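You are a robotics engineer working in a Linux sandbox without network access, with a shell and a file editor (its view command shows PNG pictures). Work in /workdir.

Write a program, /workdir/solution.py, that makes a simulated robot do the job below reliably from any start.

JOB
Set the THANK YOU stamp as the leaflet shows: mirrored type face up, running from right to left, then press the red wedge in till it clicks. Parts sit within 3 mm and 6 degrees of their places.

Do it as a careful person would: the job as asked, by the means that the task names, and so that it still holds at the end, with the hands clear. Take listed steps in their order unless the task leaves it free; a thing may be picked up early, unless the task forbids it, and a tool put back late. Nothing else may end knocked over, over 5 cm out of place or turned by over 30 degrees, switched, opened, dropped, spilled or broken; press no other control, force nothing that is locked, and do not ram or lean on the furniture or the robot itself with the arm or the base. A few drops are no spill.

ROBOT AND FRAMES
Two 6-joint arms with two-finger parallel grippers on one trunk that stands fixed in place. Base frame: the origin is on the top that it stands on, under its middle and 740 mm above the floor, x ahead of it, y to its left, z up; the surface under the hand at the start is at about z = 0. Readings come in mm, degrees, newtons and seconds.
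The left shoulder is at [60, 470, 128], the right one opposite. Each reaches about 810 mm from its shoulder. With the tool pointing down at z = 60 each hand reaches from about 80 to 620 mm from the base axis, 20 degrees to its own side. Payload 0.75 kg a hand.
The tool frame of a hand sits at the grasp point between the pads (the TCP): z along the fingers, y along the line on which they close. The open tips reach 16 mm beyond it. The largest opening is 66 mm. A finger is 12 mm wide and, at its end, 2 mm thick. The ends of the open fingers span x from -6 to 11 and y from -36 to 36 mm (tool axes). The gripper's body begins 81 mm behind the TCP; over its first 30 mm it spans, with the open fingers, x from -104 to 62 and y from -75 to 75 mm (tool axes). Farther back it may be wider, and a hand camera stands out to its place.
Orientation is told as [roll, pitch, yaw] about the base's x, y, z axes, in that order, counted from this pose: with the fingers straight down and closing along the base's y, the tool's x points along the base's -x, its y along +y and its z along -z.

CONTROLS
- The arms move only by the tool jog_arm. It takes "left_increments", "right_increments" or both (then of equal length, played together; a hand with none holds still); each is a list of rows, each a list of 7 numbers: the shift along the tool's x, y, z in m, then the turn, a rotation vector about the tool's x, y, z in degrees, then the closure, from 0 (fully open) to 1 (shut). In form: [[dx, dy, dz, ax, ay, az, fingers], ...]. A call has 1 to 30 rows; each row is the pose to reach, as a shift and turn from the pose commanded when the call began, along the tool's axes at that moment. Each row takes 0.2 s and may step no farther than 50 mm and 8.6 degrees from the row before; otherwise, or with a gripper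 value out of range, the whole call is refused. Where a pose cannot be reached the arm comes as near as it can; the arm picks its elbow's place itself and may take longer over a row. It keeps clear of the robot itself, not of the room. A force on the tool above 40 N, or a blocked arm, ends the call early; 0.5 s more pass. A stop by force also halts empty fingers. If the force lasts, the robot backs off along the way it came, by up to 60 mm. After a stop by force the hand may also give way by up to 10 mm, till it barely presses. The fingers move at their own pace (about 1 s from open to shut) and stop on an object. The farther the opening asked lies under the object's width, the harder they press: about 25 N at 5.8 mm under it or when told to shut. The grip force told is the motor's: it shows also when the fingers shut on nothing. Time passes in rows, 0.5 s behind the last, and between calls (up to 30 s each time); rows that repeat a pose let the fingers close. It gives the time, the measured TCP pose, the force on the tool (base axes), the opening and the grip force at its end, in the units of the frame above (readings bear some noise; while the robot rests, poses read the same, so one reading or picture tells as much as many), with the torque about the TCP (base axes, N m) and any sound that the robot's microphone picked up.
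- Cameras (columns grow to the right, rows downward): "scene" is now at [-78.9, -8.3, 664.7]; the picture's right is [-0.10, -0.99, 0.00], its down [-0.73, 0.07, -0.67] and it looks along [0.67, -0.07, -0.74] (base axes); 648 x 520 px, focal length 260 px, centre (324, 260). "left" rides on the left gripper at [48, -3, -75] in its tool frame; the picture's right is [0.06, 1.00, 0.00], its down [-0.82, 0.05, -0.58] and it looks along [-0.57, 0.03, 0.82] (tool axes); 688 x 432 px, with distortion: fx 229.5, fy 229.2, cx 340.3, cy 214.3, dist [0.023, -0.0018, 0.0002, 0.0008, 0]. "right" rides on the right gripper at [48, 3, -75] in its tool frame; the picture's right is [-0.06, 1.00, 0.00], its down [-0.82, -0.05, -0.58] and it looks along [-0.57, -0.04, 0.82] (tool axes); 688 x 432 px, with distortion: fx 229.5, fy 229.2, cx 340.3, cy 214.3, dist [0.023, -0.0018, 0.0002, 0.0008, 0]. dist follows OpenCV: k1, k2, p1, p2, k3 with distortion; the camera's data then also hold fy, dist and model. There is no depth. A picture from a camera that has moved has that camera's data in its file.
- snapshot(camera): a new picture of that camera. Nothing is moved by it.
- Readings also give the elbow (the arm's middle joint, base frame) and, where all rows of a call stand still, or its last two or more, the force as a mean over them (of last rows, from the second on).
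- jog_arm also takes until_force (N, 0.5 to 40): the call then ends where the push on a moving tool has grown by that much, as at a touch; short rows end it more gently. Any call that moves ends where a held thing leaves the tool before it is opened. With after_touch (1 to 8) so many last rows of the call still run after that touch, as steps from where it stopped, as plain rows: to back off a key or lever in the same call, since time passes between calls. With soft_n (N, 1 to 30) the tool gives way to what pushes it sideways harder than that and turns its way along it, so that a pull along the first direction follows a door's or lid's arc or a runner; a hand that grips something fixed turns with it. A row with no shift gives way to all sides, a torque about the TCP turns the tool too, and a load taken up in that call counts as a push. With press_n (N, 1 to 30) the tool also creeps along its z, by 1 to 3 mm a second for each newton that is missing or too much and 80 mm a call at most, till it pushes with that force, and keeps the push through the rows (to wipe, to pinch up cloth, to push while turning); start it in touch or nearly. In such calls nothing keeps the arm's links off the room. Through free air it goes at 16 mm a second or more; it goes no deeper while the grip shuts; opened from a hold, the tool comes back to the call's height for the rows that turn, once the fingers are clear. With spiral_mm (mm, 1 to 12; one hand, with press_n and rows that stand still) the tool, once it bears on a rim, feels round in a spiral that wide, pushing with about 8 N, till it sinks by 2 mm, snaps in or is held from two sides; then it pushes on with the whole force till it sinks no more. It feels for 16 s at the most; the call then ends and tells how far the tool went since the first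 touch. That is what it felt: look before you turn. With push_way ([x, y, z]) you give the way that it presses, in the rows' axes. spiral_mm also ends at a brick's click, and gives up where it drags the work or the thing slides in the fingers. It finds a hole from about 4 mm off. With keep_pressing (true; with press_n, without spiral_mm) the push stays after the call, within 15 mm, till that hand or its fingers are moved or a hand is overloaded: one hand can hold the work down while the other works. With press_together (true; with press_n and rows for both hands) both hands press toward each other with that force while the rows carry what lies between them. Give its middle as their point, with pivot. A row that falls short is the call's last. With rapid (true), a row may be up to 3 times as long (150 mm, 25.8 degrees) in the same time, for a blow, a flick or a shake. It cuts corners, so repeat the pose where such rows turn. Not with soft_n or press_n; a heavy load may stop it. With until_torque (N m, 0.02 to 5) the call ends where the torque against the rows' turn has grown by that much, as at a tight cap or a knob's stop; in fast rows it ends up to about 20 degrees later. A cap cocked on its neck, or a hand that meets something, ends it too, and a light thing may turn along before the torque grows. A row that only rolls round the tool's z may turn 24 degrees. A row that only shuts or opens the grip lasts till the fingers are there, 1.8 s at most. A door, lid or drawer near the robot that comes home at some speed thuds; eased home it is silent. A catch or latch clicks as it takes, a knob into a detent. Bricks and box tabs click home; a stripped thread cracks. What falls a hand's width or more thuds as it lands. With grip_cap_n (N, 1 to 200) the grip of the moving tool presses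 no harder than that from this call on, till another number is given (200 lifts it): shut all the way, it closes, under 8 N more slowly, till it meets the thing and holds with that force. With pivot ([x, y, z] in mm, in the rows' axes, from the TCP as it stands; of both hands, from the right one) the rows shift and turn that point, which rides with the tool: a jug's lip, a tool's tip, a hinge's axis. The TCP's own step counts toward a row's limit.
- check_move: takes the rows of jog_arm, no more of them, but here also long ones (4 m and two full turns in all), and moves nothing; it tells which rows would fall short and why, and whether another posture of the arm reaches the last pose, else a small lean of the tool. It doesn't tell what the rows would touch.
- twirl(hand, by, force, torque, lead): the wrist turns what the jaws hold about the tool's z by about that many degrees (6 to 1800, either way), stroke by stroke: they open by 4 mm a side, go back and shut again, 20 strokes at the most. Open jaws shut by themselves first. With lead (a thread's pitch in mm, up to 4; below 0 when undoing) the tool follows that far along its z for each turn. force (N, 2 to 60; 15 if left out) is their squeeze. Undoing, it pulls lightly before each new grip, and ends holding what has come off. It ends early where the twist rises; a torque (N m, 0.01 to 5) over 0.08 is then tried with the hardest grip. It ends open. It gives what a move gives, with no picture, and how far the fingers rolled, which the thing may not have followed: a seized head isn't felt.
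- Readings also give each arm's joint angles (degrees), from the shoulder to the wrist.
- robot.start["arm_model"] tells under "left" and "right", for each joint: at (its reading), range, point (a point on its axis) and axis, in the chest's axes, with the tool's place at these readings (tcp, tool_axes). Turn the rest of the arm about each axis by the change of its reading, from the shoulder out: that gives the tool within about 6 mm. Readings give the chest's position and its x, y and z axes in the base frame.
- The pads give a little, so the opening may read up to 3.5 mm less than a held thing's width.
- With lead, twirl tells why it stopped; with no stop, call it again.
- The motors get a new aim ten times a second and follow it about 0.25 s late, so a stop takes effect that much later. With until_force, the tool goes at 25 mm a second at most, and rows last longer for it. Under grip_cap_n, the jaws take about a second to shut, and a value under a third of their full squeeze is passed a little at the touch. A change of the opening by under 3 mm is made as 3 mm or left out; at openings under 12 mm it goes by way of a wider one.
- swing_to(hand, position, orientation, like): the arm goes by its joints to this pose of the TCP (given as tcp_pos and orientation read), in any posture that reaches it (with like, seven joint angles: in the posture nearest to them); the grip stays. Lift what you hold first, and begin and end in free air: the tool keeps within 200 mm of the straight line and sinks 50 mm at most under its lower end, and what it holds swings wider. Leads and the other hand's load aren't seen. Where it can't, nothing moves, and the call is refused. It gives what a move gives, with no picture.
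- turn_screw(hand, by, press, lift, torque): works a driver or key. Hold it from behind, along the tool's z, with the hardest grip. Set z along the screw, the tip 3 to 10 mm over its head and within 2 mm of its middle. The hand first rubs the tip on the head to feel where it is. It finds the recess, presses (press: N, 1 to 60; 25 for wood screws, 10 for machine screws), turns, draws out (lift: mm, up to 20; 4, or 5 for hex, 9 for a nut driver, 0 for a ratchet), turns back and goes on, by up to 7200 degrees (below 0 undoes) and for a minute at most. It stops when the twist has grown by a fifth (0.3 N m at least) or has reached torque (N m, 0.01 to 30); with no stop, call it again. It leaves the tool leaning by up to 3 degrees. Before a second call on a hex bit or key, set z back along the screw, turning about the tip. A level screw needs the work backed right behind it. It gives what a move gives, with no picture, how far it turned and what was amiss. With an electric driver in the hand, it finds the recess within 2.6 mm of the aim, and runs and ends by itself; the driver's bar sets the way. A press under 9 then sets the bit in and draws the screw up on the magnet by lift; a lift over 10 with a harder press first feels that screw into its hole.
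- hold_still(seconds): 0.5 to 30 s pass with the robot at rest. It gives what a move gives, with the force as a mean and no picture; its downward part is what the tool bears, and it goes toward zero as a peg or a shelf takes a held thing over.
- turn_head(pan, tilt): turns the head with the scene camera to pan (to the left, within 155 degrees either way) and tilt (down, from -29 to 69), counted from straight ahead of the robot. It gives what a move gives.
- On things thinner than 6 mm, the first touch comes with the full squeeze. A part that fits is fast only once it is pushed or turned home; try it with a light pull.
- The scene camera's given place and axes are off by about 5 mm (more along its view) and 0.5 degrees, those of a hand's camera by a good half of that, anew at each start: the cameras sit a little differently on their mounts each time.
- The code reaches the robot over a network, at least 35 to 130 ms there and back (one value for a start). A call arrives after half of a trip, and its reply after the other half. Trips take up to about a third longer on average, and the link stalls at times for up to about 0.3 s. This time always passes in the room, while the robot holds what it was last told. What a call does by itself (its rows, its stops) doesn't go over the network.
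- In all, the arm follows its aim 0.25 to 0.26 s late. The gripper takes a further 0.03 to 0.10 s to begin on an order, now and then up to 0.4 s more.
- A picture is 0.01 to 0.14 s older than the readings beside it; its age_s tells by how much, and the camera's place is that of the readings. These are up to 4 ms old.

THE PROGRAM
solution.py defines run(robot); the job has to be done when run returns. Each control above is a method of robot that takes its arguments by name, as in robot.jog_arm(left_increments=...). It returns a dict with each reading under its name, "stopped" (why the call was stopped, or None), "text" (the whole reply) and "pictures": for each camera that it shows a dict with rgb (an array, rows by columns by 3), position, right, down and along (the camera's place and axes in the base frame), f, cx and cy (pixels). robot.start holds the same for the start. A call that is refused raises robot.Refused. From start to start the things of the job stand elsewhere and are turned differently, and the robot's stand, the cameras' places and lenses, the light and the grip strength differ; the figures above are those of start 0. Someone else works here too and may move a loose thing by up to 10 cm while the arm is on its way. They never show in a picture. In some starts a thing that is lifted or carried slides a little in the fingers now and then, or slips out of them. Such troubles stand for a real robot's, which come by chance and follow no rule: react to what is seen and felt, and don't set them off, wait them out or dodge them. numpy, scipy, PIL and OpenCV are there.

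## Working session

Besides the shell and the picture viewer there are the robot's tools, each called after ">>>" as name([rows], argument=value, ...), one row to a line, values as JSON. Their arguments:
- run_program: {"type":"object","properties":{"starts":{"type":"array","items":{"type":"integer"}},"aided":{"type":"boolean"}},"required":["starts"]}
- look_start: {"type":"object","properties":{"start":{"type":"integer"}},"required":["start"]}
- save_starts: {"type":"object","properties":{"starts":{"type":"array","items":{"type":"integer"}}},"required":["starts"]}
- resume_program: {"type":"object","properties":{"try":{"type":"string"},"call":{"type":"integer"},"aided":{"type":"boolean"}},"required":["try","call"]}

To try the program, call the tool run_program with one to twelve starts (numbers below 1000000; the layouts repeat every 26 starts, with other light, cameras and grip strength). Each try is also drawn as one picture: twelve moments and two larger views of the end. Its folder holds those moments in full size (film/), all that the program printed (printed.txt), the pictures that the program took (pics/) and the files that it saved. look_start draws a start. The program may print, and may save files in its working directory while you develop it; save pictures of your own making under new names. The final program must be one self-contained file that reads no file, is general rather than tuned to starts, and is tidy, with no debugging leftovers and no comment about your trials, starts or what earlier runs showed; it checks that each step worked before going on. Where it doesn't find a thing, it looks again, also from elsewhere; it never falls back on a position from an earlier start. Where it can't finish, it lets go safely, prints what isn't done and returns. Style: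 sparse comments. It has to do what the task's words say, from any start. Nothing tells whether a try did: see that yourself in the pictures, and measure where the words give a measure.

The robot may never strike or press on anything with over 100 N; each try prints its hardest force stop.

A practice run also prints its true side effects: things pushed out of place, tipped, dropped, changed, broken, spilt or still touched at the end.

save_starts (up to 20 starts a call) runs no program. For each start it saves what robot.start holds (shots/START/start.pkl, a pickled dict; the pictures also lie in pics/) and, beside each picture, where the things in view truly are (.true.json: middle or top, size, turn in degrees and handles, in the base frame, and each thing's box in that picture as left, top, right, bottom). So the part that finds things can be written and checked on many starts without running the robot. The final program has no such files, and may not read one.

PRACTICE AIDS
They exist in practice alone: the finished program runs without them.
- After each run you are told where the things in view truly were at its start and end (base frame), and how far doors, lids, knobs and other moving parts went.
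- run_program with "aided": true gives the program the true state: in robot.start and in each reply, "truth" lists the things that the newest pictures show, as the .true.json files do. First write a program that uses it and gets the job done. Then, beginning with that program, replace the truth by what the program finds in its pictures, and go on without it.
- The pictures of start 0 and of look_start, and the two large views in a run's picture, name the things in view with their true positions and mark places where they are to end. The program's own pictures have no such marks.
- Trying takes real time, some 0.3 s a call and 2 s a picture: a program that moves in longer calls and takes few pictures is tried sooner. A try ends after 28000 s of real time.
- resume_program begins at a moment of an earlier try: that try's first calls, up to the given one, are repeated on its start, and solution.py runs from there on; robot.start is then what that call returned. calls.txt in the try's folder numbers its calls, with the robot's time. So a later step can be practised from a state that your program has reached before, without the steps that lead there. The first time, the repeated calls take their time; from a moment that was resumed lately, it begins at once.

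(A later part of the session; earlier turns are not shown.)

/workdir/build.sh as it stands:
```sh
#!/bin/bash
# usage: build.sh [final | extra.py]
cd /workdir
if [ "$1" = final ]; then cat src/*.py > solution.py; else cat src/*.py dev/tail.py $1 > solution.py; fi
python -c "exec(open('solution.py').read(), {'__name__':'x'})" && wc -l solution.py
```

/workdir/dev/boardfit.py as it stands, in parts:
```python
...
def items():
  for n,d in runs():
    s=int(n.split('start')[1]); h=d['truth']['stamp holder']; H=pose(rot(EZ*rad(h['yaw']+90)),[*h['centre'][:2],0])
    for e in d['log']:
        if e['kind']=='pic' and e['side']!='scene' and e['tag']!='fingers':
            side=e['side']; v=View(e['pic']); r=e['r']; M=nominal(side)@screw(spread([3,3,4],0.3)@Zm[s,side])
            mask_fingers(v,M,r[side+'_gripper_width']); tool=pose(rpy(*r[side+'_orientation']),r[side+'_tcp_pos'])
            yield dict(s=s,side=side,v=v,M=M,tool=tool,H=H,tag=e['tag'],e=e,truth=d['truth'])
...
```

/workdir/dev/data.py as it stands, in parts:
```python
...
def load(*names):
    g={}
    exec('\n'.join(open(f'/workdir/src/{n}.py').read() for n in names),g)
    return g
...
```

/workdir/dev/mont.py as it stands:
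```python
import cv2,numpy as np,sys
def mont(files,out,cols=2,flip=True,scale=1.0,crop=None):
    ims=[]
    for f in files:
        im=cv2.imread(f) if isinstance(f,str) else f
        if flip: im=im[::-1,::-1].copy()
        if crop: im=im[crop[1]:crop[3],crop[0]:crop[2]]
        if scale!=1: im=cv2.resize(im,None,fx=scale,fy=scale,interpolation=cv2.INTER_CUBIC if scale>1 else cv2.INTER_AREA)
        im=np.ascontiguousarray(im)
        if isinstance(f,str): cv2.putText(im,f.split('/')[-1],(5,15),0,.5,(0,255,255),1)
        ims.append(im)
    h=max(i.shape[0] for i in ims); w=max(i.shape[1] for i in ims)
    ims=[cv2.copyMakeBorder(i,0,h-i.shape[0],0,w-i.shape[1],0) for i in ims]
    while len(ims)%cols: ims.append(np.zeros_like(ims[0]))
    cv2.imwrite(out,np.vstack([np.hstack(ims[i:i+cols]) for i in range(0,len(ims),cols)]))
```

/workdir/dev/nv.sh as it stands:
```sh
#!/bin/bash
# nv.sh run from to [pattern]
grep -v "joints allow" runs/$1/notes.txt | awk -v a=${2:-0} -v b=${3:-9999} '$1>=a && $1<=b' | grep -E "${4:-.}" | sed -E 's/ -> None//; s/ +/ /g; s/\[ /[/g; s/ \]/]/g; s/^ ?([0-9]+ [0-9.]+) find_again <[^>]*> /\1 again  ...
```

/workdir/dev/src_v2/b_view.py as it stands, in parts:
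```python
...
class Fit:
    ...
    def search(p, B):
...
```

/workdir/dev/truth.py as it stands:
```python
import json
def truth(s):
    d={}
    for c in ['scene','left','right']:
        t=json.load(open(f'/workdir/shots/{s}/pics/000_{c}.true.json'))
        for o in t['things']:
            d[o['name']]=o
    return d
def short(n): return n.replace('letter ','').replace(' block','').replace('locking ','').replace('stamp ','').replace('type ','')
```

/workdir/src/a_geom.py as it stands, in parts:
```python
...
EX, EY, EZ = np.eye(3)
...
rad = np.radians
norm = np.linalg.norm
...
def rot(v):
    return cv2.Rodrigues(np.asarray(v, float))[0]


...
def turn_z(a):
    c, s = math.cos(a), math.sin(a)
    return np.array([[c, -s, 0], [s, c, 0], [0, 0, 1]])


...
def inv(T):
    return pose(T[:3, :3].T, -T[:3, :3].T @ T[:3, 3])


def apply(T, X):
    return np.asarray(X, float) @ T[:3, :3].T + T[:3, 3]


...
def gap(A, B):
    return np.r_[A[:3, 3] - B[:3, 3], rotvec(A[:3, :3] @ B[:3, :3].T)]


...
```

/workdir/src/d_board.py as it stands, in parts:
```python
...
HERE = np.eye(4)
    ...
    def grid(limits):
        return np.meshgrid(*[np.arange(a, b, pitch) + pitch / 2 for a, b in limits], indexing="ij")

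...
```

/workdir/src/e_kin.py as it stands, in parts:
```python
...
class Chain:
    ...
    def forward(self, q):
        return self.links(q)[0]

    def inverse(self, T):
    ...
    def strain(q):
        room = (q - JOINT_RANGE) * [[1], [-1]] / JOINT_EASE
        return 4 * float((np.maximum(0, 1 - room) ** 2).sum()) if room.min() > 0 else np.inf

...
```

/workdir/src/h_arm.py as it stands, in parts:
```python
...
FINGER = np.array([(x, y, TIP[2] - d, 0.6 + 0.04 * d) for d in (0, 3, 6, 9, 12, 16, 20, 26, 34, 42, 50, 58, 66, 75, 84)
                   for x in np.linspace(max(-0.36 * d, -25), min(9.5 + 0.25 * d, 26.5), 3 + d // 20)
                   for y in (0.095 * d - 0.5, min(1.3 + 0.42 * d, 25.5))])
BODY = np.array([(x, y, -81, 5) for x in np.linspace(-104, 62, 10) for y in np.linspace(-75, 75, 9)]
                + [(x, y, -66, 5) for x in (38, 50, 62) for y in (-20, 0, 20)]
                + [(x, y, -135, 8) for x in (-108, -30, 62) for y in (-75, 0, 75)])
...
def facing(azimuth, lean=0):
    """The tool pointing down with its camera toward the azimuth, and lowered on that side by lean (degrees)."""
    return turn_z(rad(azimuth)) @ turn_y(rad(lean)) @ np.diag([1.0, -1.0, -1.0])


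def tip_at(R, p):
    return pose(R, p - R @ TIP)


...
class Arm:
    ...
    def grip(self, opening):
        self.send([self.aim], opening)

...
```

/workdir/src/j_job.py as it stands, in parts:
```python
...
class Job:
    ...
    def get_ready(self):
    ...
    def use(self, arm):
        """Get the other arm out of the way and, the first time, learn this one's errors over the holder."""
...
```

```bash
cd /workdir && W=220 dev/nv.sh 018_start5 225 256 | head -60; cat dev/lg.py; python dev/lg.py 018_start5 254 256 | cut -c1-900
```

```text
225 337.0 reaches [-65.3 -317.7 16.9] az-160 lean24 -> False 
225 337.0 took False 
225 337.0 plan [-74.9 -321.3 7.] az26 lean90 (1.9s)
225 337.0 plan [-74.9 -321.3 7.] az26 lean90 (2.0s)
225 337.0 plan [-74.9 -321.3 7.] az26 lean90 -> <right ('wedge', 'right', 0, 10) cost50.0 open28 aside [-54. -90. 15.] az0 lean90> (2.6s)
225 337.0 > take <wedge [-74.9 -321.3 7.] yaw26 tilt90 flat m0.00 q0.59 n3 | err [0.1 -1.3 -0.] yaw21 tilt90> <right ('wedge', 'right', 0, 10) cost50.0 open28 aside [-54. -90. 15.] az0 lean90>
226 346.1 travel [-48.2 -311.3 60.] az-160 lean24 28.5 miss [1.2 1.3 -0.5]  F[0.3, -0.1, 2.4] 
227 346.1 again view[-60. -314. 149.] -> <wedge [-75. -321.2 7.] yaw23 tilt90 flat m0.00 q0.67 n3 | err [-0. -1.2 -0.] yaw21 tilt90> 
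228 346.1 reaches [-65.5 -317.6 16.9] az-159 lean24 -> False 
228 346.1 took False 
228 346.1 plan [-75. -321.2 7.] az23 lean90 (1.7s)
228 346.1 plan [-75. -321.2 7.] az23 lean90 (1.8s)
228 346.1 plan [-75. -321.2 7.] az23 lean90 -> <right ('wedge', 'right', 0, 10) cost53.0 open28 aside [-54. -90. 15.] az0 lean90> (2.6s)
228 346.1 > take <wedge [-75. -321.2 7.] yaw23 tilt90 flat m0.00 q0.67 n3 | err [-0. -1.2 -0.] yaw21 tilt90> <right ('wedge', 'right', 0, 10) cost53.0 open28 aside [-54. -90. 15.] az0 lean90>
229 354.8 travel [-48.3 -311.1 60.] az-159 lean24 28.5 miss [-0.7 0.3 1.7]  F[0.5, 0.5, 3.5] 
230 354.8 again view[-62. -315. 151.] -> <wedge [-75. -321.2 7.] yaw24 tilt90 flat m0.00 q0.68 n3 | err [-0. -1.2 -0.] yaw21 tilt90> 
231 354.8 reaches [-65.5 -317.6 16.9] az-159 lean24 -> False 
231 354.8 took False 
231 354.8 plan [-75. -321.2 7.] az24 lean90 (2.0s)
231 354.8 plan [-75. -321.2 7.] az24 lean90 (1.9s)
231 354.8 plan [-75. -321.2 7.] az24 lean90 -> <right ('wedge', 'right', 0, 10) cost56.1 open28 aside [-54. -90. 15.] az0 lean90> (2.5s)
231 354.8 > take <wedge [-75. -321.2 7.] yaw24 tilt90 flat m0.00 q0.68 n3 | err [-0. -1.2 -0.] yaw21 tilt90> <right ('wedge', 'right', 0, 10) cost56.1 open28 aside [-54. -90. 15.] az0 lean90>
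232 363.8 travel [-48.4 -311. 60.] az-159 lean24 28.5 miss [-0.3 -0.2 -0.5]  F[1.0, 0.8, 2.3] 
233 363.8 again view[-61. -315. 149.] -> <wedge [-75.1 -321.2 7.] yaw24 tilt90 flat m0.00 q0.69 n3 | err [-0.1 -1.2 -0.] yaw21 tilt90> 
234 363.8 reaches [-65.5 -317.5 16.9] az-159 lean24 -> False 
234 363.8 took False 
234 363.8 plan [-75.1 -321.2 7.] az24 lean90 (1.9s)
234 363.8 plan [-75.1 -321.2 7.] az24 lean90 (1.9s)
234 363.8 plan [-75.1 -321.2 7.] az24 lean90 -> <right ('wedge', 'right', 0, 10) cost59.1 open28 aside [-54. -90. 15.] az0 lean90> (2.6s)
234 363.8 > take <wedge [-75.1 -321.2 7.] yaw24 tilt90 flat m0.00 q0.69 n3 | err [-0.1 -1.2 -0.] yaw21 tilt90> <right ('wedge', 'right', 0, 10) cost59.1 open28 aside [-54. -90. 15.] az0 lean90>
235 372.7 travel [-48.4 -311. 60.] az-159 lean24 28.5 miss [1.2 -0.1 -0.2]  F[0.6, 0.6, 3.7] 
236 372.7 again view[-60. -315. 149.] -> <wedge [-75. -321.2 7.] yaw26 tilt90 flat m0.00 q0.69 n3 | err [-0. -1.2 -0.] yaw21 tilt90> 
237 372.7 reaches [-65.5 -317.6 16.9] az-159 lean24 -> False 
237 372.7 took False 
237 372.7 plan [-75. -321.2 7.] az26 lean90 (2.0s)
237 372.7 plan [-75. -321.2 7.] az26 lean90 (1.9s)
237 372.7 plan [-75. -321.2 7.] az26 lean90 -> <right ('wedge', 'right', 0, 10) cost62.1 open28 aside [-54. -90. 15.] az0 lean90> (2.6s)
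237 372.7 > take <wedge [-75. -321.2 7.] yaw26 tilt90 flat m0.00 q0.69 n3 | err [-0. -1.2 -0.] yaw21 tilt90> <right ('wedge', 'right', 0, 10) cost62.1 open28 aside [-54. -90. 15.] az0 lean90>
238 381.9 travel [-48.4 -311. 60.] az-159 lean24 28.5 miss [0.1 0.4 0.2]  F[1.5, 1.0, 3.0] 
239 381.9 again view[-61. -315. 149.] -> <wedge [-75.1 -321.2 7.] yaw23 tilt90 flat m0.00 q0.68 n3 | err [-0.1 -1.2 -0.] yaw21 tilt90> 
240 381.9 reaches [-65.5 -317.6 16.9] az-159 lean24 -> False 
240 381.9 took False 
240 381.9 plan [-75.1 -321.2 7.] az23 lean90 (1.9s)
240 381.9 plan [-75.1 -321.2 7.] az23 lean90 (1.7s)
240 381.9 plan [-75.1 -321.2 7.] az23 lean90 -> <right ('wedge', 'right', 0, 10) cost65.1 open28 aside [-54. -90. 15.] az0 lean90> (2.6s)
240 381.9 > take <wedge [-75.1 -321.2 7.] yaw23 tilt90 flat m0.00 q0.68 n3 | err [-0.1 -1.2 -0.] yaw21 tilt90> <right ('wedge', 'right', 0, 10) cost65.1 open28 aside [-54. -90. 15.] az0 lean90>
241 390.7 travel [-48.4 -311.1 60.] az-159 lean24 28.5 miss [-0.7 0.2 0.3]  F[0.5, 0.4, 2.8] 
242 390.7 again view[-62. -315. 150.] -> <wedge [-75. -321.2 7.] yaw29 tilt90 flat m0.00 q0.68 n3 | err [0. -1.2 -0.] yaw21 tilt90> 
243 390.7 reaches [-65.4 -317.6 16.9] az-159 lean24 -> False 
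243 390.7 took False 
243 390.7 plan [-75. -321.2 7.] az29 lean90 (1.8s)
243 390.7 plan [-75. -321.2 7.] az29 lean90 (1.8s)
243 390.7 plan [-75. -321.2 7.] az29 lean90 -> <right ('wedge', 'right', 0, 10) cost68.0 open28 aside [-54. -90. 15.] az0 lean90> (2.6s)
243 390.7 > take <wedge [-75. -321.2 7.] yaw29 tilt90 flat m0.00 q0.68 n3 | err [0. -1.2 -0.] yaw21 tilt90> <right ('wedge', 'right', 0, 10) cost68.0 open28 aside [-54. -90. 15.] az0 lean90>
244 399.5 travel [-48.3 -311.1 60.] az-159 lean24 28.5 miss [1. -0. -0.1]  F[0.0, 1.1, 2.9] 
245 399.5 again view[-60. -315. 149.] -> <wedge [-75. -321.2 7.] yaw27 tilt90 flat m0.00 q0.67 n3 | err [0. -1.2 -0.] yaw21 tilt90> 
246 399.5 reaches [-65.4 -317.6 16.9] az-159 lean24 -> False 
246 399.5 took False 
246 399.5 plan [-75. -321.2 7.] az27 lean90 (1.6s)
246 399.5 plan [-75. -321.2 7.] az27 lean90 (1.6s)
import pickle,sys,numpy as np
np.set_printoptions(precision=1,suppress=True,linewidth=200)
d=pickle.load(open(f'/workdir/runs/{sys.argv[1]}/log.pkl','rb'))['log']
for i in range(int(sys.argv[2]),int(sys.argv[3])+1):
    n,kw,r=d[i-1]
    if n=='snapshot' or r=='refused': print(i,n,r if r=='refused' else ''); continue
    s='left' if 'left_increments' in kw or kw.get('hand')=='left' else 'right'
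    rows=kw.get(s+'_increments')
    print(i,n,s[0],'t%.1f'%r['time'],(len(rows),np.array(rows[-1])*[1e3,1e3,1e3,1,1,1,1]) if rows else '',r[s+'_tcp_pos'],'F',r[s+'_wrist_force'],'w',r[s+'_gripper_width'],(r['stopped'] or '')[:70],[l for l in r['text'].split('\n') if 'sound' in l.lower() or 'heard' in l.lower()])
254 snapshot Traceback (most recent call last):
  File "/workdir/dev/lg.py", line 9, in <module>
    print(i,n,s[0],'t%.1f'%r['time'],(len(rows),np.array(rows[-1])*[1e3,1e3,1e3,1,1,1,1]) if rows else '',r[s+'_tcp_pos'],'F',r[s+'_wrist_force'],'w',r[s+'_gripper_width'],(r['stopped'] or '')[:70],[l for l in r['text'].split('\n') if 'sound' in l.lower() or 'heard' in l.lower()])
                           ~^^^^^^^^
KeyError: 'time'
```

```bash
cd /workdir && W=220 dev/nv.sh 018_start5 200 226 | head -60; python - <<'E'
import pickle
d=pickle.load(open('/workdir/runs/018_start5/log.pkl','rb'))['log']
for i,(n,kw,r) in enumerate(d):
    if n=='check_move' and 'fall short' in r['text']: print(i,kw,r['text']); break
E
```

```text
200 295.8 again view[10. -195. 160.] -> <U [47.1 -175.1 20.5] yaw-151 tilt0 flat m0.94 q0.69 n2 | err [0.1 -1.1 0.] yaw-152 tilt0> 
201 295.8 reaches [52.8 -171.9 36.5] az-151 lean0 -> True 
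203 298.3 lower [52.8 -171.9 55.5] az-151 lean0 1.2 miss [-0.1 -0.2 0.3]  F[0.8, 1.3, 2.4] 
204 299.6 go [52.8 -171.9 38.5] az-151 lean0 8 miss [-0.1 -0.1 0.9]  F[0.2, 1.0, 3.0] 
205 300.6 grip 0 23.0 
205 300.6 took True 
205 300.6 > set_in_row right [0. 67.9 32.5] az-90 lean0
206 304.6 travel [-0. 78.3 84.4] az-90 lean0 miss [-0.3 -0. -0.9]  F[0.7, 1.0, 2.4] 
207 304.6 see_load True [0.1 0.1 0.1 -0.4 0.2 -0.] err [-0.5 -0.1 -0.5]
208 305.9 lower [-0.1 78.3 68.6] az-90 lean0 1.5 miss [0.6 -1.3 -2.6]  F[0.7, 2.9, 2.6] 
209 305.9 see_load True [-0. 0.1 0. -0.8 -0.1 0.1] err [-0.6 -0.2 -0.1]
212 310.4 lower [-0.2 78.3 64.6] az-90 lean1 0.8 miss [0.5 -0.3 -0.3]  F[-0.7, 0.2, 1.7] 
213 311.7 go [-0.2 78.3 51.6] az-90 lean1 6 miss [-1.2 1. 0.9]  F[0.1, 0.0, 2.9] 
214 313.1 go [-0.2 73. 51.6] az-90 lean1 4 miss [-0.8 1. 0.]  F[2.0, 7.4, -2.0] 
215 314.5 grip 31.0 31.0 
216 315.8 go [-1.8 73.7 93.8] az-90 lean1 miss [0.3 -0. 0.8]  F[0.5, 2.3, -3.9] 
217 315.8 again view[-3. 26. 171.] -> <U [0.1 67. 32.5] yaw-89 tilt0 flat m0.94 q0.74 n1 | err [0.1 0. -0.] yaw-90 tilt0> 
217 315.8 > survey wedge
219 319.9 plan [-74.4 -321.4 7.] az169 lean90 (1.7s)
219 319.9 plan [-74.4 -321.4 7.] az169 lean90 (1.8s)
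219 319.9 plan [-74.4 -321.4 7.] az169 lean90 -> <right ('wedge', 'right', 0, 10) cost43.9 open28 aside [-54. -90. 15.] az0 lean90> (2.3s)
219 319.9 > take <wedge [-74.4 -321.4 7.] yaw169 tilt90 flat m0.00 q0.53 n2 | err [0.6 -1.4 0.] yaw21 tilt90> <right ('wedge', 'right', 0, 10) cost43.9 open28 aside [-54. -90. 15.] az0 lean90>
220 329.1 travel [-47.6 -311.5 60.] az-160 lean24 28.5 miss [2.4 1. 2.7]  F[0.7, 0.5, 2.3] 
221 329.1 again view[-58. -315. 152.] -> <wedge [-74.7 -321.4 7.] yaw19 tilt90 flat m0.00 q0.49 n3 | err [0.3 -1.4 -0.] yaw21 tilt90> 
222 329.1 reaches [-65.1 -317.9 16.9] az-160 lean24 -> False 
222 329.1 took False 
222 329.1 plan [-74.7 -321.4 7.] az19 lean90 (1.5s)
222 329.1 plan [-74.7 -321.4 7.] az19 lean90 (1.5s)
222 329.1 plan [-74.7 -321.4 7.] az19 lean90 -> <right ('wedge', 'right', 0, 10) cost46.9 open28 aside [-54. -90. 15.] az0 lean90> (2.2s)
222 329.1 > take <wedge [-74.7 -321.4 7.] yaw19 tilt90 flat m0.00 q0.49 n3 | err [0.3 -1.4 -0.] yaw21 tilt90> <right ('wedge', 'right', 0, 10) cost46.9 open28 aside [-54. -90. 15.] az0 lean90>
223 337.0 travel [-47.9 -311.6 60.] az-160 lean24 28.5 miss [0.5 0.8 -0.4]  F[0.5, -0.8, 2.9] 
224 337.0 again view[-61. -315. 149.] -> <wedge [-74.9 -321.3 7.] yaw26 tilt90 flat m0.00 q0.59 n3 | err [0.1 -1.3 -0.] yaw21 tilt90> 
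225 337.0 reaches [-65.3 -317.7 16.9] az-160 lean24 -> False 
225 337.0 took False 
225 337.0 plan [-74.9 -321.3 7.] az26 lean90 (1.9s)
225 337.0 plan [-74.9 -321.3 7.] az26 lean90 (2.0s)
225 337.0 plan [-74.9 -321.3 7.] az26 lean90 -> <right ('wedge', 'right', 0, 10) cost50.0 open28 aside [-54. -90. 15.] az0 lean90> (2.6s)
225 337.0 > take <wedge [-74.9 -321.3 7.] yaw26 tilt90 flat m0.00 q0.59 n3 | err [0.1 -1.3 -0.] yaw21 tilt90> <right ('wedge', 'right', 0, 10) cost50.0 open28 aside [-54. -90. 15.] az0 lean90>
226 346.1 travel [-48.2 -311.3 60.] az-160 lean24 28.5 miss [1.2 1.3 -0.5]  F[0.3, -0.1, 2.4] 
221 {'right_increments': [[-0.002603460027948385, 0.001766610484959358, 0.04617712290446798, -0.07300853163158864, -0.27234748788667085, 0.07936413965058135, np.float64(0.5681818181818181)]]} right hand would fall short: row 1 (row 1: the arm would meet the robot's body; short by 10.0 mm and 0.0 degrees; no clear posture reaches the last pose from here; it does with the tool turned by [-13.0, -5.0, 6.0] degrees about the base axes)
```

```bash
cd /workdir && ls dev runs | head -120; cat dev/x_guard.py; ls runs/017*; cat runs/017*/printed.txt | head -60
```

```text
dev:
a.png
b.png
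boardT.pkl
boardba.py
boardfit.py
cam.py
col.pkl
data.py
dim.py
fingers.py
fits006.pkl
fr1.py
fr2.py
fr3.py
fr4.py
fr5.py
fr6.py
fr7.py
glyph.py
guard.py
kin.py
kinerr.py
kinerr2.py
kinrows.pkl
leaf.py
lg.py
lib0.py
lib1.py
mock.py
mont.py
mounts.pkl
nv.sh
o1
o1.txt
o2
o2.txt
off.py
ol.py
replay.py
scenes0.png
scenes12.png
scenes18.png
scenes24.png
scenes6.png
src_v1
src_v2
stiff.pkl
stiff.py
stiff2.py
stiff3.py
sub.py
t1.py
t10.py
t11.py
t12.py
t13.py
t14.py
t15.py
t16.py
t17.py
t18.py
t2.py
t3.py
t4.py
t5.py
t6.py
t7.py
t8.py
t9.py
tail.py
touch.py
tp.py
truth.py
views006.pkl
x_guard.py
x_stiff.py
x_wedge.py

runs:
003_start3
004_start0
005_start0
006_start1
006_start14
006_start20
006_start4
007_start11
007_start16
007_start2
007_start7
008_start3
008_start9
009_start1
009_start14
009_start4
010_start1
010_start14
010_start20
010_start4
011_start13
011_start7
011_start8
012_start13
012_start8
013_start1
013_start13
013_start14
013_start7
014_start14
015_start14
016_start0
016_start1
016_start20
016_start22
016_start3
016_start7
016_start8
016_start9
017_start3
def work(self):
    self.get_ready(); out = []; R = self.robot._r
    def rows(arm, poses):
        back = inv(arm.aim); G = [gap(back @ T, HERE) for T in poses]
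        return {arm.side + '_increments': [[*(g[:3] / 1000).tolist(), *np.degrees(g[3:]).tolist(), 0.5] for g in G]}
    try:
        for arm in self.arms[:1]:
            s = -arm.chain.sign
            for az, lean in ((152, 0), (0, 0), (-90, 0), (-143, 40), (90, 0), (0, 30), (-90, 35)):
                for x in range(20, 300, 30):
                    for y in range(230, 480, 30):
                        P = [pose(facing(s * az, lean), (x, s * y, z)) for z in (130, 15)]
                        if max(arm.chain.strain(arm.chain.inverse(T)) for T in P) == np.inf: continue
                        try: t = R.check_move(**rows(arm, P))['text']
                        except R.Refused as e: t = 'REFUSED %s' % e
                        out.append((arm.side, az, lean, x, y, t))
    finally: pickle.dump(out, open('guard.pkl', 'wb'))
Job.work = work
calls.txt
film
film.png
guard.pkl
log.pkl
notes.txt
pics
printed.txt
solution.py
calls 4 sim 4 real 133 cpu 2 mishaps []
```

```bash
cd /workdir && cat dev/guard.py; python - <<'E'
import pickle,re,collections
o=pickle.load(open('/workdir/runs/017_start3/guard.pkl','rb'))
G=collections.defaultdict(dict)
for s,az,lean,x,y,t in o:
    m=re.search(r'row 2: (.*?); short by ([\d.]+)',t)
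    G[az,lean][x,y]='  .' if 'fall short' not in t else ('%3.0f'%float(m.group(2)) if m else '  ?')
for k,g in G.items():
    print(k,'rows x, cols y',list(range(230,480,30)))
    for x in range(20,300,30): print('%4d'%x,' '.join(g.get((x,y),'   ') for y in range(230,480,30)))
print(collections.Counter(re.sub(r'[-\d.]+','N',t)[:150] for *_,t in o).most_common(12))
E
```

```text
from ol import *
import re
from scipy.optimize import minimize, least_squares
d=pickle.load(open('../runs/017_start3/guard.pkl','rb'))
D=[]
for s,az,lean,x,y,t in d:
    if 'row 1' in t or 'joint' in t: continue
    m=re.search(r'short by ([\d.]+) mm',t); D.append((az,lean,x,y,15+float(m[1]) if m else None))
def pts(T,op):
    f=FINGER+[0,op/2,0,0]; return apply(T,np.vstack([f,f*[1,-1,1,1],BODY])[:,:3])
ang=np.arange(8)*np.pi/4; N=np.c_[np.cos(ang),np.sin(ang)]
for op in (33,66):
  for n in (4,8):
    PP=np.array([pts(pose(facing(az,lean),(x,y,z or 15)),op) for az,lean,x,y,z in D])-[60,470,0]; hit=np.array([z is not None for *_,z in D])
    def res(p):
        a=p[0]+np.arange(n)*2*np.pi/n; N=np.c_[np.cos(a),np.sin(a)]
        side=(PP[...,:2]@N.T-p[4:]).max(2); top=PP[...,2]-p[1]
        d1=np.hypot(np.maximum(side,0),np.maximum(top,0))+np.minimum(np.maximum(side,top),0)
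        d2=np.maximum(norm(PP[...,:2],axis=2)-p[2],PP[...,2]-p[3])
        dist=np.minimum(d1,d2).min(1)
        return np.where(hit,dist,np.minimum(dist,0))
    best=min((least_squares(res,np.r_[a,88,75,190,[115]*n],loss='soft_l1',f_scale=2) for a in (0,.4,.78)[:2+(n==4)]),key=lambda r:r.cost)
    r=res(best.x); print(op,n,'cost %.0f'%best.cost,np.degrees(best.x[0]).round(),best.x[1:],np.percentile(r[hit],[0,5,25,50,75,95,100]),np.sort(r[~hit])[:6])
(152, 0) rows x, cols y [230, 260, 290, 320, 350, 380, 410, 440, 470]
  20   .   .   4  73  93 103   ?        
  50   .   .   .  70  93 116   ?        
  80   .   .   .  42  94 109   ?        
 110   .   .   .  35  89  89 111 118    
 140   .   .   .   .  63  87  90  90 116
 170   .   .   .   .   .  25  32  87  90
 200   .   .   .   .   .   .   .  30  66
 230   .   .   .   .   .   .   .   .   .
 260   .   .   .   .   .   .   .   .   .
 290   .   .   .   .   .   .   .   .   .
(0, 0) rows x, cols y [230, 260, 290, 320, 350, 380, 410, 440, 470]
  20   .   .   .  77  93 108   ?        
  50   .   .   .  80  93 116   ?        
  80   .   .   .  63  93 114   ?        
 110   .   .   .  43  87  93   ?   ?    
 140   .   .   .  33  87  87  89  89    
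 170   .   .   .   .  44  71  87  89    
 200   .   .   .   .   .   .   6  12    
 230   .   .   .   .   .   .   .   .    
 260   .   .   .   .   .   .   .        
 290   .   .   .   .   .   .   .        
(-90, 0) rows x, cols y [230, 260, 290, 320, 350, 380, 410, 440, 470]
  20       ?   ?   ?   ?   ?   ?        
  50                                    
  80                      91   ?        
 110   .   .   .   4  62  91 117   ?    
 140   .   .   .   .  38  86  95   ?   ?
 170   .   .   .   .  28  85  86  89  89
 200   .   .   .   .   .  50  77  86  89
 230   .   .   .   .   .   .  21  13  34
 260   .   .   .   .   .   .   .   .   .
 290   .   .   .   .   .   .   .   .   .
(-143, 40) rows x, cols y [230, 260, 290, 320, 350, 380, 410, 440, 470]
  20   .   .   .   .                    
  50   .   .   .   .  94                
  80   .   .   .  44  94   ?   ?        
 110   .   .   .   .  93   ?   ?   ?    
 140   .   .   .   .  90  90   ?   ?    
 170   .   .   .   .  60  90 111   ?    
 200   .   .   .   .  21  70  78 103    
 230   .   .   .   .   .  25  55  56  60
 260   .   .   .   .   .   .  21  20  27
 290   .   .   .   .   .   .   .   .   .
(90, 0) rows x, cols y [230, 260, 290, 320, 350, 380, 410, 440, 470]
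  20   .   .   .   5  91  94   ?        
  50   .   .   .   5  64  94   ?        
  80   .   .   .   5  93  94   ?        
 110   .   .   .   .  71  94   ?   ?    
 140   .   .   .   .  35  88 104   ?   ?
 170   .   .   .   .  28  88  88  90  90
 200   .   .   .   .   .  51  87  88  90
 230   .   .   .   .   .   .   .   .  24
 260   .   .   .   .   .   .   .   .   .
 290   .   .   .   .   .   .   .   .   .
(0, 30) rows x, cols y [230, 260, 290, 320, 350, 380, 410, 440, 470]
  20   .   .  13  83  95   ?   ?        
  50   .   .   .  82  95   ?   ?   ?    
  80   .   .   .  53  95   ?   ?        
 110   .   .   .  36  89 105   ?        
 140   .   .   .   .  88  90  91        
 170   .   .   .   .   .  84  88        
 200   .   .   .   .   .   .            
 230   .   .   .   .   .   .            
 260   .   .   .   .   .   .            
 290   .   .   .   .   .   .            
(-90, 35) rows x, cols y [230, 260, 290, 320, 350, 380, 410, 440, 470]
  20                                   ?
  50                                    
  80                                    
 110                               ?   ?
 140               .   .  89  97   ?   ?
 170   .   .   .   .   .  87  89  91 103
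 200   .   .   .   .   .   .  84  89  91
 230   .   .   .   .   .   .   .  16  28
 260   .   .   .   .   .   .   .   .   .
 290   .   .   .   .   .   .   .   .   .
[('every row is in reach', 322), ("left hand would fall short: row N (row N: the arm would meet the robot's body; short by N mm and N degrees; no clear posture reaches the last pose fro", 137), ("left hand would fall short: row N, N (row N: the arm would meet the robot's body; short by N mm and N degrees; no clear posture reaches the last pose ", 40), ('left hand would fall short: row N, N (row N: joint N at its end (N is at the shoulder); short by N mm and N degrees; no clear posture reaches the last', 4), ('left hand would fall short: row N, N (row N: joint N at its end (N is at the shoulder); short by N mm and N degrees; another posture of the arm reache', 2), ("left hand would fall short: row N (row N: the arm would meet the robot's body; short by N mm and N degrees; another posture of the arm reaches the las", 2)]
```

```bash
cd /workdir && ls runs/018_start5/pics | tail -80 | head -30; ls runs/018_start5/film
```

```text
305_right.json
305_right.png
308_right.json
308_right.png
312_right.json
312_right.png
315_right.json
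315_right.png
318_right.json
318_right.png
321_right.json
321_right.png
325_right.json
325_right.png
328_right.json
328_right.png
331_right.json
331_right.png
334_right.json
334_right.png
338_right.json
338_right.png
341_right.json
341_right.png
344_right.json
344_right.png
347_right.json
347_right.png
351_right.json
351_right.png
00_0s.png
01_37s.png
02_78s.png
03_107s.png
04_152s.png
05_204s.png
06_241s.png
07_320s.png
08_459s.png
09_583s.png
10_684s.png
11_800s.png
```

View /workdir/runs/018_start5/film.png

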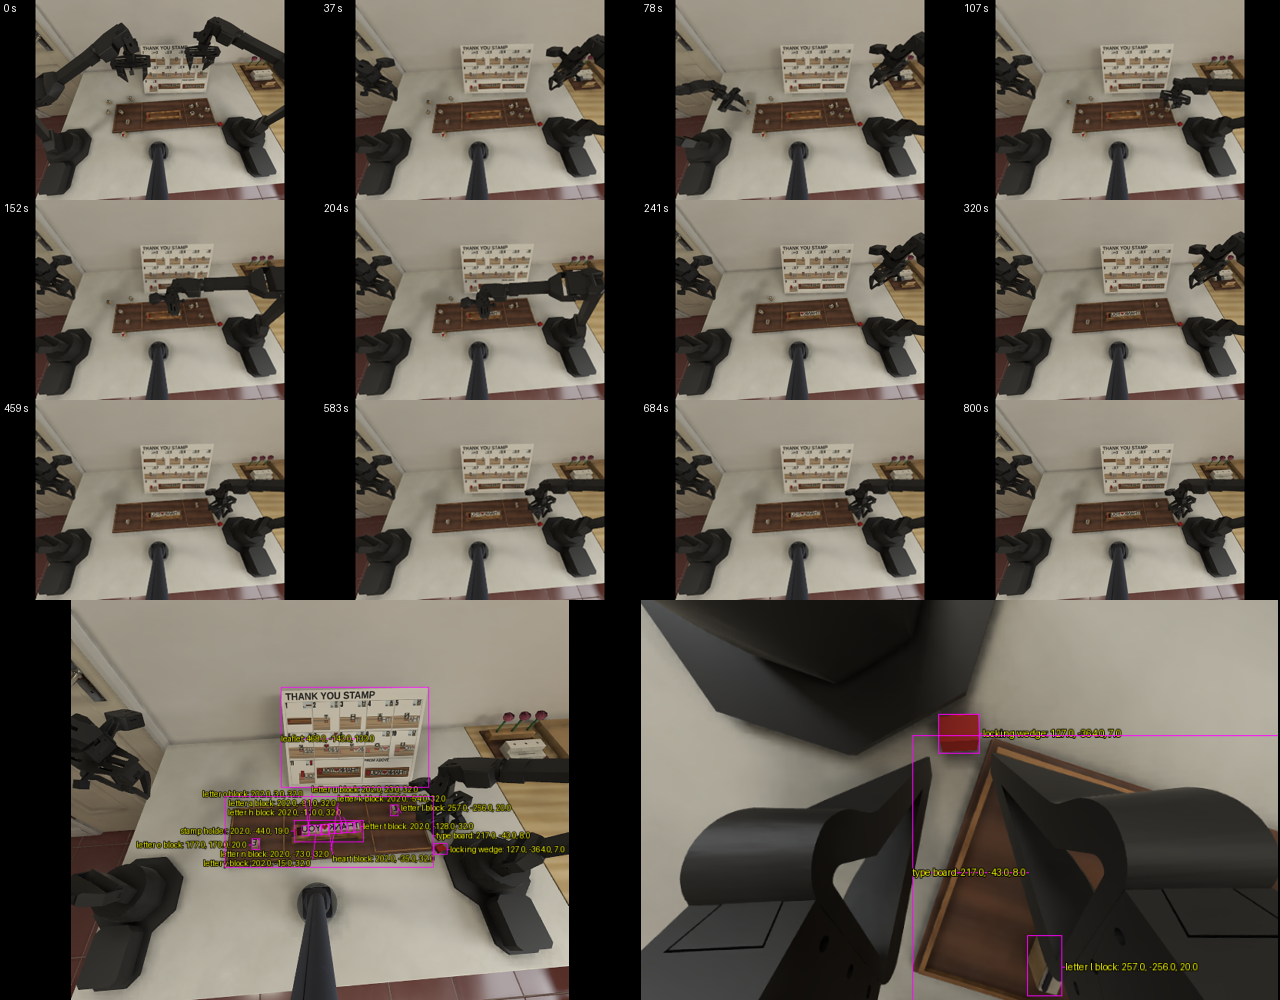

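```bash
cd /workdir && cat dev/mock.py dev/ol.py dev/sub.py; cd dev; OMP_NUM_THREADS=1 python mock.py 5 17 2>&1 | tail -40
```

```text
import glob,sys,time,types,pickle
exec(''.join(open(f).read() for f in sorted(glob.glob('/workdir/src/*.py'))))
from truth import truth,short
np.set_printoptions(precision=1,suppress=True,linewidth=170)
def nm(name):
    n=short(name); return n.upper() if len(n)==1 else n
class Mock:
    def __init__(s):
        s.cmd={k:parking(k) for k in SIDES}; s.w={k:66 for k in SIDES}; s.start=s.reply(); s.rows=0
    def reply(s):
        r=dict(stopped=None,text='')
        for k in SIDES:
            c=Chain(k); q=c.inverse(s.cmd[k]); T=c.forward(q+c.friction(q)[0])
            r[k+'_tcp_pos']=T[:3,3]; r[k+'_orientation']=Rotation.from_matrix(T[:3,:3]@DOWN).as_euler('xyz',degrees=True); r[k+'_gripper_width']=s.w[k]; r[k+'_wrist_force']=[0,0,0]
        return r
def fake(name,T):
    p=Part.__new__(Part); p.name=name; p.shape=SHAPES[name]; p.T=T; return p
def setup(s,rng):
    tr={nm(k):t for k,t in truth(s).items()}; h=tr['holder']; H=pose(turn_z(rad(h['yaw']+90)),[*h['centre'][:2],0])
    job=Job(Mock()); job.calibration.place_board(H); L=tr['leaflet']
    job.leaflet=leaflet_solids(inv(H)@pose(turn_z(rad(L['yaw']+90)),[*L['centre'][:2],0])@pose(p=(-96.5,0,0)))
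    for n,t in tr.items():
        if n in SHAPES:
            c=apply(inv(H),[*t['centre'][:2],np.mean(t['foot_top_z'])]); R=turn_z(rad(t['yaw']-h['yaw']-90))
            if t['tilt']>80: R=turn_z(rng.random()*6.3)@STANCES[rng.choice([1,4])]
            elif t['tilt']:
                d=c[:2]-np.clip(c[:2],[-74,-294],[104,294]); d=d/norm(d) if norm(d) else np.array([1.,0])
                R=rot(np.cross(EZ,[*d,0])*rad(t['tilt']))@R
            job.remember(fake(n,pose(R,c)))
    return job
def put(arm,T): arm.q=arm.joints(T)
if __name__=='__main__':
  for s in map(int,sys.argv[1:]):
    job=setup(s,np.random.default_rng(s)); out=[]; t0=time.time(); worst=0
    for n in ROW:
        txt=n+':'
        for k in range(4):
            p=job.named(n); t=time.time()
            for job.guard in GUARDS:
                m=Planner(job.arms,p.shape,job.room(p),[]).plan(p.T)
                if m: break
                txt+='g'
            worst=max(worst,time.time()-t)
            if m is None: txt+='NONE'; break
            a=m.arm; lean=lambda T:round(math.degrees(math.acos(min(1,-T[2,2]))))
            txt+='%s%.0f'%(a.side[0],m.cost)
            a.q=a.chain.inverse(parking(a.side)); r1=a.route(backed(p.T@m.grip,HOVER),job.room(),m.opening); put(a,p.T@m.grip); a.load=p.shape,inv(m.grip); job.forget(p)
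            r2=a.route(shifted(m.target,(32 if m.final else 20)*EZ)@m.grip,job.room(),m.span); a.load=None; put(a,shifted(m.target@m.grip,42*EZ)); job.remember(fake(n,m.target))
            r3=a.route(job.calibration.tool(a.side,a.chain.inverse(parking(a.side))),job.room(),66)
            if not (r1 and r2 and r3): txt+='NOWAY%d%d%d'%(bool(r1),bool(r2),bool(r3))
            if m.final: break
        job.remember(fake(n,slot(n))); out+=[txt]*(k>0 or 'g' in txt[len(n):] or 'NO' in txt[len(n):])
    print(s,' '.join(out),'%.0fs max %.1f'%(time.time()-t0,worst),flush=True)
"""Offline lib: current src + calibrated views of runs."""
import sys,types,glob,pickle,time,os
_m=types.ModuleType('sol'); sys.modules['sol']=_m
exec(compile(''.join(open(f).read() for f in sorted(glob.glob('/workdir/src/*.py'))),'SRC','exec'),_m.__dict__)
globals().update({k:v for k,v in _m.__dict__.items() if not k.startswith('__')})
from mont import mont
np.set_printoptions(precision=1,suppress=True,linewidth=170)
deg=lambda g:g*[1,1,1,57.3,57.3,57.3]
def views(run,calls=None):
    out={}
    for d in pickle.load(open(f'/workdir/runs/{run}/views.pkl','rb')):
        if calls and d['call'] not in calls: continue
        v=View.__new__(View); v.__dict__.update(d); v.img=cv2.imread(d['file'])[:,:,::-1].astype(np.float32); v.clear=np.ones(v.img.shape[:2],np.uint8)
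        mask_fingers(v,v.mount,v.width); out[d['call']]=v
    return out
def crop(v,p,marks=(),size=260,half=26,text=''):
    c=v.pixels(np.array(p,float)); r=half*v.focal[0]/apply(inv(v.cam),p)[2]; k=size/(2*r)
    up=v.pixels(np.array(p,float)+EZ)-c; s=-1 if up[1]>0.05 else 1
    A=np.array([[s*k,0,size/2-s*k*c[0]],[0,s*k,size/2-s*k*c[1]]]); im=cv2.warpAffine((255*(v.img[:,:,::-1]/255)**.75).astype(np.uint8),A,(size,size),flags=cv2.INTER_CUBIC)
    for P,col in zip(marks,((0,255,0),(255,0,255),(255,255,0))):
        for u in (v.pixels(P) if len(P) else ()): cv2.circle(im,tuple(np.rint(A@[*u,1]).astype(int)),1,col,-1)
    cv2.putText(im,text,(3,13),0,.45,(0,255,255),1)
    return im
def dots(v,shape,T,others=()): return apply(T,shape.edges(v,T,others)[:,:3])
def sheet(ims,cols=5): mont(ims,'/workdir/dev/a.png',cols=cols,flip=False)
def sp(x):
    if x is None: return 'None'
    return '<%s %s tilt%.0f %s m%.2f q%.2f n%.0f c%.2f>'%(x.name,x.place.round(1),math.degrees(math.acos(min(1,x.T[2,2]))),'flat'*int(x.flat),x.match or 0,x.quality,x.mass,x.colour)
def sub(f, a, b, n=1):
    f='/workdir/'+f; s=open(f).read(); assert s.count(a)>=1,(f,a); assert n==0 or s.count(a)==n,(f,a,s.count(a)); open(f,'w').write(s.replace(a,b))
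5 wedge:ggr46r15l2 8s max 5.5
17 H:ggr13r1 wedge:r44r15l2 9s max 4.5
```

```bash
cd /workdir && cat > dev/x_guard2.py <<'E'
def work(self):
    self.get_ready(); out = []; R = self.robot._r; rng = np.random.default_rng(int(abs(self.robot.start['left_tcp_pos'][0]) * 10))
    def rows(arm, poses, c):
        back = inv(arm.aim); G = [gap(back @ T, HERE) for T in poses]
        return {arm.side + '_increments': [[*(g[:3] / 1000).tolist(), *np.degrees(g[3:]).tolist(), c] for g in G]}
    try:
        for arm in self.arms:
            s = -arm.chain.sign; n = 0
            opening = (66, 30)[arm.side == 'right']
            arm.grip(opening)
            while n < 330:
                d = rng.uniform(-5, 115); u = np.array([math.cos(rad(d)), -s * math.sin(rad(d)), 0])
                lean = rng.choice([0, 0, 15, 30]); z = rng.choice([5, 5, 12, 30, 60])
                Rm = rot(np.cross(EZ, turn_z(rad(rng.uniform(-70, 70))) @ u) * rad(lean)) @ facing(rng.uniform(0, 360))
                c0 = np.array([60, 470 * s, 0.])
                P = [tip_at(Rm, c0 + 260 * u + EZ * 150), tip_at(Rm, c0 + 260 * u + EZ * z), tip_at(Rm, c0 + 90 * u + EZ * z)]
                if max(arm.chain.strain(arm.chain.inverse(T)) for T in P[:2] + [tip_at(Rm, c0 + 125 * u + EZ * z)]) == np.inf: continue
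                q0, q1 = arm.chain.inverse(arm.aim), arm.chain.inverse(P[0])
                P = [arm.chain.forward(q0 + (q1 - q0) * t) for t in (.33, .66)] + P; n += 1
                for c in ((1 - opening / 66, 1.0) if n % 10 == 0 else (1 - opening / 66,)):
                    try: t = R.check_move(**rows(arm, P, c))['text']
                    except R.Refused as e: t = 'REFUSED %s' % e
                    out.append((arm.side, opening, c, d, u, z, lean, Rm, t))
    finally: pickle.dump(out, open('guard.pkl', 'wb'))
Job.work = work
E
./build.sh dev/x_guard2.py
```

```text
1845 solution.py
```

>>> run_program(starts=[5,17], aided=true)

```text
start 5: the program ran to its end; ended at 40 s after 732 calls; force stops 0; side effects: none; picture: runs/019_start5/film.png
truly, at the start (base frame, mm): letter t block middle [255.0, 299.0, 12.0], turned -110.0 degrees; letter h block middle [220.0, -311.0, 20.0], turned -22.0 degrees; letter a block middle [201.0, -214.0, 20.0], turned 19.0 degrees; letter n block middle [328.0, 306.0, 12.0], turned -6.0 degrees; letter k block middle [180.0, -261.0, 20.0], turned -46.0 degrees; heart block middle [107.0, 186.0, 16.0], turned 144.0 degrees; letter y block middle [246.0, 217.0, 20.0], turned -38.0 degrees; letter o block middle [345.0, 163.0, 12.0], turned -42.0 degrees; letter u block middle [249.0, -218.0, 20.0], turned -152.0 degrees; locking wedge middle [127.0, -364.0, 7.0], turned 21.0 degrees; leaflet middle [468.0, -143.0, 133.0], turned -93.0 degrees; letter l block middle [257.0, -256.0, 20.0], turned -87.0 degrees; letter e block middle [177.0, 170.0, 20.0], turned -95.0 degrees; stamp holder middle [202.0, -43.0, 19.0], turned -90.0 degrees; type board middle [217.0, -43.0, 8.0], turned -90.0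 degrees
truly, at the end (base frame, mm): letter t block middle [255.0, 299.0, 12.0], turned -110.0 degrees; letter h block middle [220.0, -311.0, 20.0], turned -22.0 degrees; letter a block middle [201.0, -214.0, 20.0], turned 19.0 degrees; letter n block middle [328.0, 306.0, 12.0], turned -6.0 degrees; letter k block middle [180.0, -261.0, 20.0], turned -46.0 degrees; heart block middle [107.0, 186.0, 16.0], turned 144.0 degrees; letter y block middle [246.0, 217.0, 20.0], turned -38.0 degrees; letter o block middle [345.0, 163.0, 12.0], turned -42.0 degrees; letter u block middle [249.0, -218.0, 20.0], turned -152.0 degrees; locking wedge middle [127.0, -364.0, 7.0], turned 21.0 degrees; letter l block middle [257.0, -256.0, 20.0], turned -87.0 degrees; letter e block middle [177.0, 170.0, 20.0], turned -95.0 degrees; leaflet middle [468.0, -143.0, 133.0], turned -93.0 degrees; stamp holder middle [202.0, -43.0, 19.0], turned -90.0 degrees; type board middle [217.0, -43.0, 8.0], turned -90.0 degrees
calls 6 sim 23 real 209 cpu 3 mishaps []

start 17: the program ran to its end; ended at 63 s after 732 calls; force stops 0; side effects: none; picture: runs/019_start17/film.png
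truly, at the start (base frame, mm): letter t block middle [346.0, 184.0, 12.0], turned 30.0 degrees; letter h block middle [147.0, -373.0, 12.0], turned -179.0 degrees; letter a block middle [108.0, -281.0, 16.0], turned -134.0 degrees; letter n block middle [311.0, 271.0, 16.0], turned -15.0 degrees; letter k block middle [247.0, -373.0, 12.0], turned -152.0 degrees; heart block middle [195.0, 134.0, 20.0], turned -101.0 degrees; letter y block middle [232.0, 305.0, 12.0], turned -147.0 degrees; letter o block middle [219.0, 219.0, 20.0], turned -164.0 degrees; letter u block middle [232.0, -220.0, 20.0], turned -42.0 degrees; locking wedge middle [109.0, -214.0, 7.0], turned -90.0 degrees; leaflet middle [455.0, -92.0, 133.0], turned -84.0 degrees; stamp holder middle [202.0, -43.0, 19.0], turned -90.0 degrees; type board middle [217.0, -43.0, 8.0], turned -90.0 degrees; letter e block middle [177.0, 170.0, 20.0], turned -95.0 degrees; letter l block middle [257.0, -256.0, 20.0], turned -87.0 degrees
truly, at the end (base frame, mm): letter t block middle [346.0, 184.0, 12.0], turned 30.0 degrees; letter h block middle [147.0, -373.0, 12.0], turned -179.0 degrees; letter a block middle [108.0, -281.0, 16.0], turned -134.0 degrees; letter n block middle [311.0, 271.0, 16.0], turned -15.0 degrees; letter k block middle [247.0, -373.0, 12.0], turned -152.0 degrees; heart block middle [195.0, 134.0, 20.0], turned -101.0 degrees; letter y block middle [232.0, 305.0, 12.0], turned -147.0 degrees; letter o block middle [219.0, 219.0, 20.0], turned -164.0 degrees; letter u block middle [232.0, -220.0, 20.0], turned -42.0 degrees; locking wedge middle [109.0, -214.0, 7.0], turned -90.0 degrees; letter l block middle [257.0, -256.0, 20.0], turned -87.0 degrees; letter e block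 middle [177.0, 170.0, 20.0], turned -95.0 degrees; leaflet middle [455.0, -92.0, 133.0], turned -84.0 degrees; stamp holder middle [202.0, -43.0, 19.0], turned -90.0 degrees; type board middle [217.0, -43.0, 8.0], turned -90.0 degrees
calls 6 sim 35 real 222 cpu 3 mishaps []
```

```bash
cd /workdir/dev && cat > guard2.py <<'E'
from ol import *
import re,collections
import matplotlib; matplotlib.use('Agg'); import matplotlib.pyplot as plt
D=[]
for r in ('019_start5','019_start17'):
    prev=None
    for side,op,c,d,u,z,lean,Rm,t in pickle.load(open(f'../runs/{r}/guard.pkl','rb')):
        m=re.search(r"fall short: row 5 \(row 5: the arm would meet the robot's body; short by ([\d.]+) mm",t)
        if m:
            if c==1.0:
                if prev and prev[0]==d: print(side,'closure effect',prev[1],m[1],end='; ')
                continue
            prev=d,m[1]
            s=1 if side=='left' else -1
            D.append((side,op,d,z,lean,tip_at(Rm,(90+float(m[1]))*u+EZ*z),s))
print(len(D))
pickle.dump(D,open('guard2.pkl','wb'))
fig,ax=plt.subplots(2,2,figsize=(14,10))
for side,op,d,z,lean,T,s in D:
    f=FINGER+[0,op/2,0,0]; P=apply(T,np.vstack([f,f*[1,-1,1,1],BODY])[:,:3])
    Q=P[P[:,2]<75]; p=Q[np.argmin(norm(Q[:,:2],axis=1))]
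    a=ax[int(s<0)]
    a[0].plot(p[0],p[1],'.',color={0:'b',15:'g',30:'r'}[lean]); a[1].plot(norm(p[:2]),p[2],'.',color={0:'b',15:'g',30:'r'}[lean])
for a in ax: a[0].set_aspect('equal'); a[0].grid(); a[1].grid(); a[1].set_xlim(90,170)
plt.tight_layout(); plt.savefig('a.png',dpi=75)
E
OMP_NUM_THREADS=1 python guard2.py
```

```text
Traceback (most recent call last):
  File "/workdir/dev/guard2.py", line 3, in <module>
    import matplotlib; matplotlib.use('Agg'); import matplotlib.pyplot as plt
    ^^^^^^^^^^^^^^^^^
ModuleNotFoundError: No module named 'matplotlib'
```

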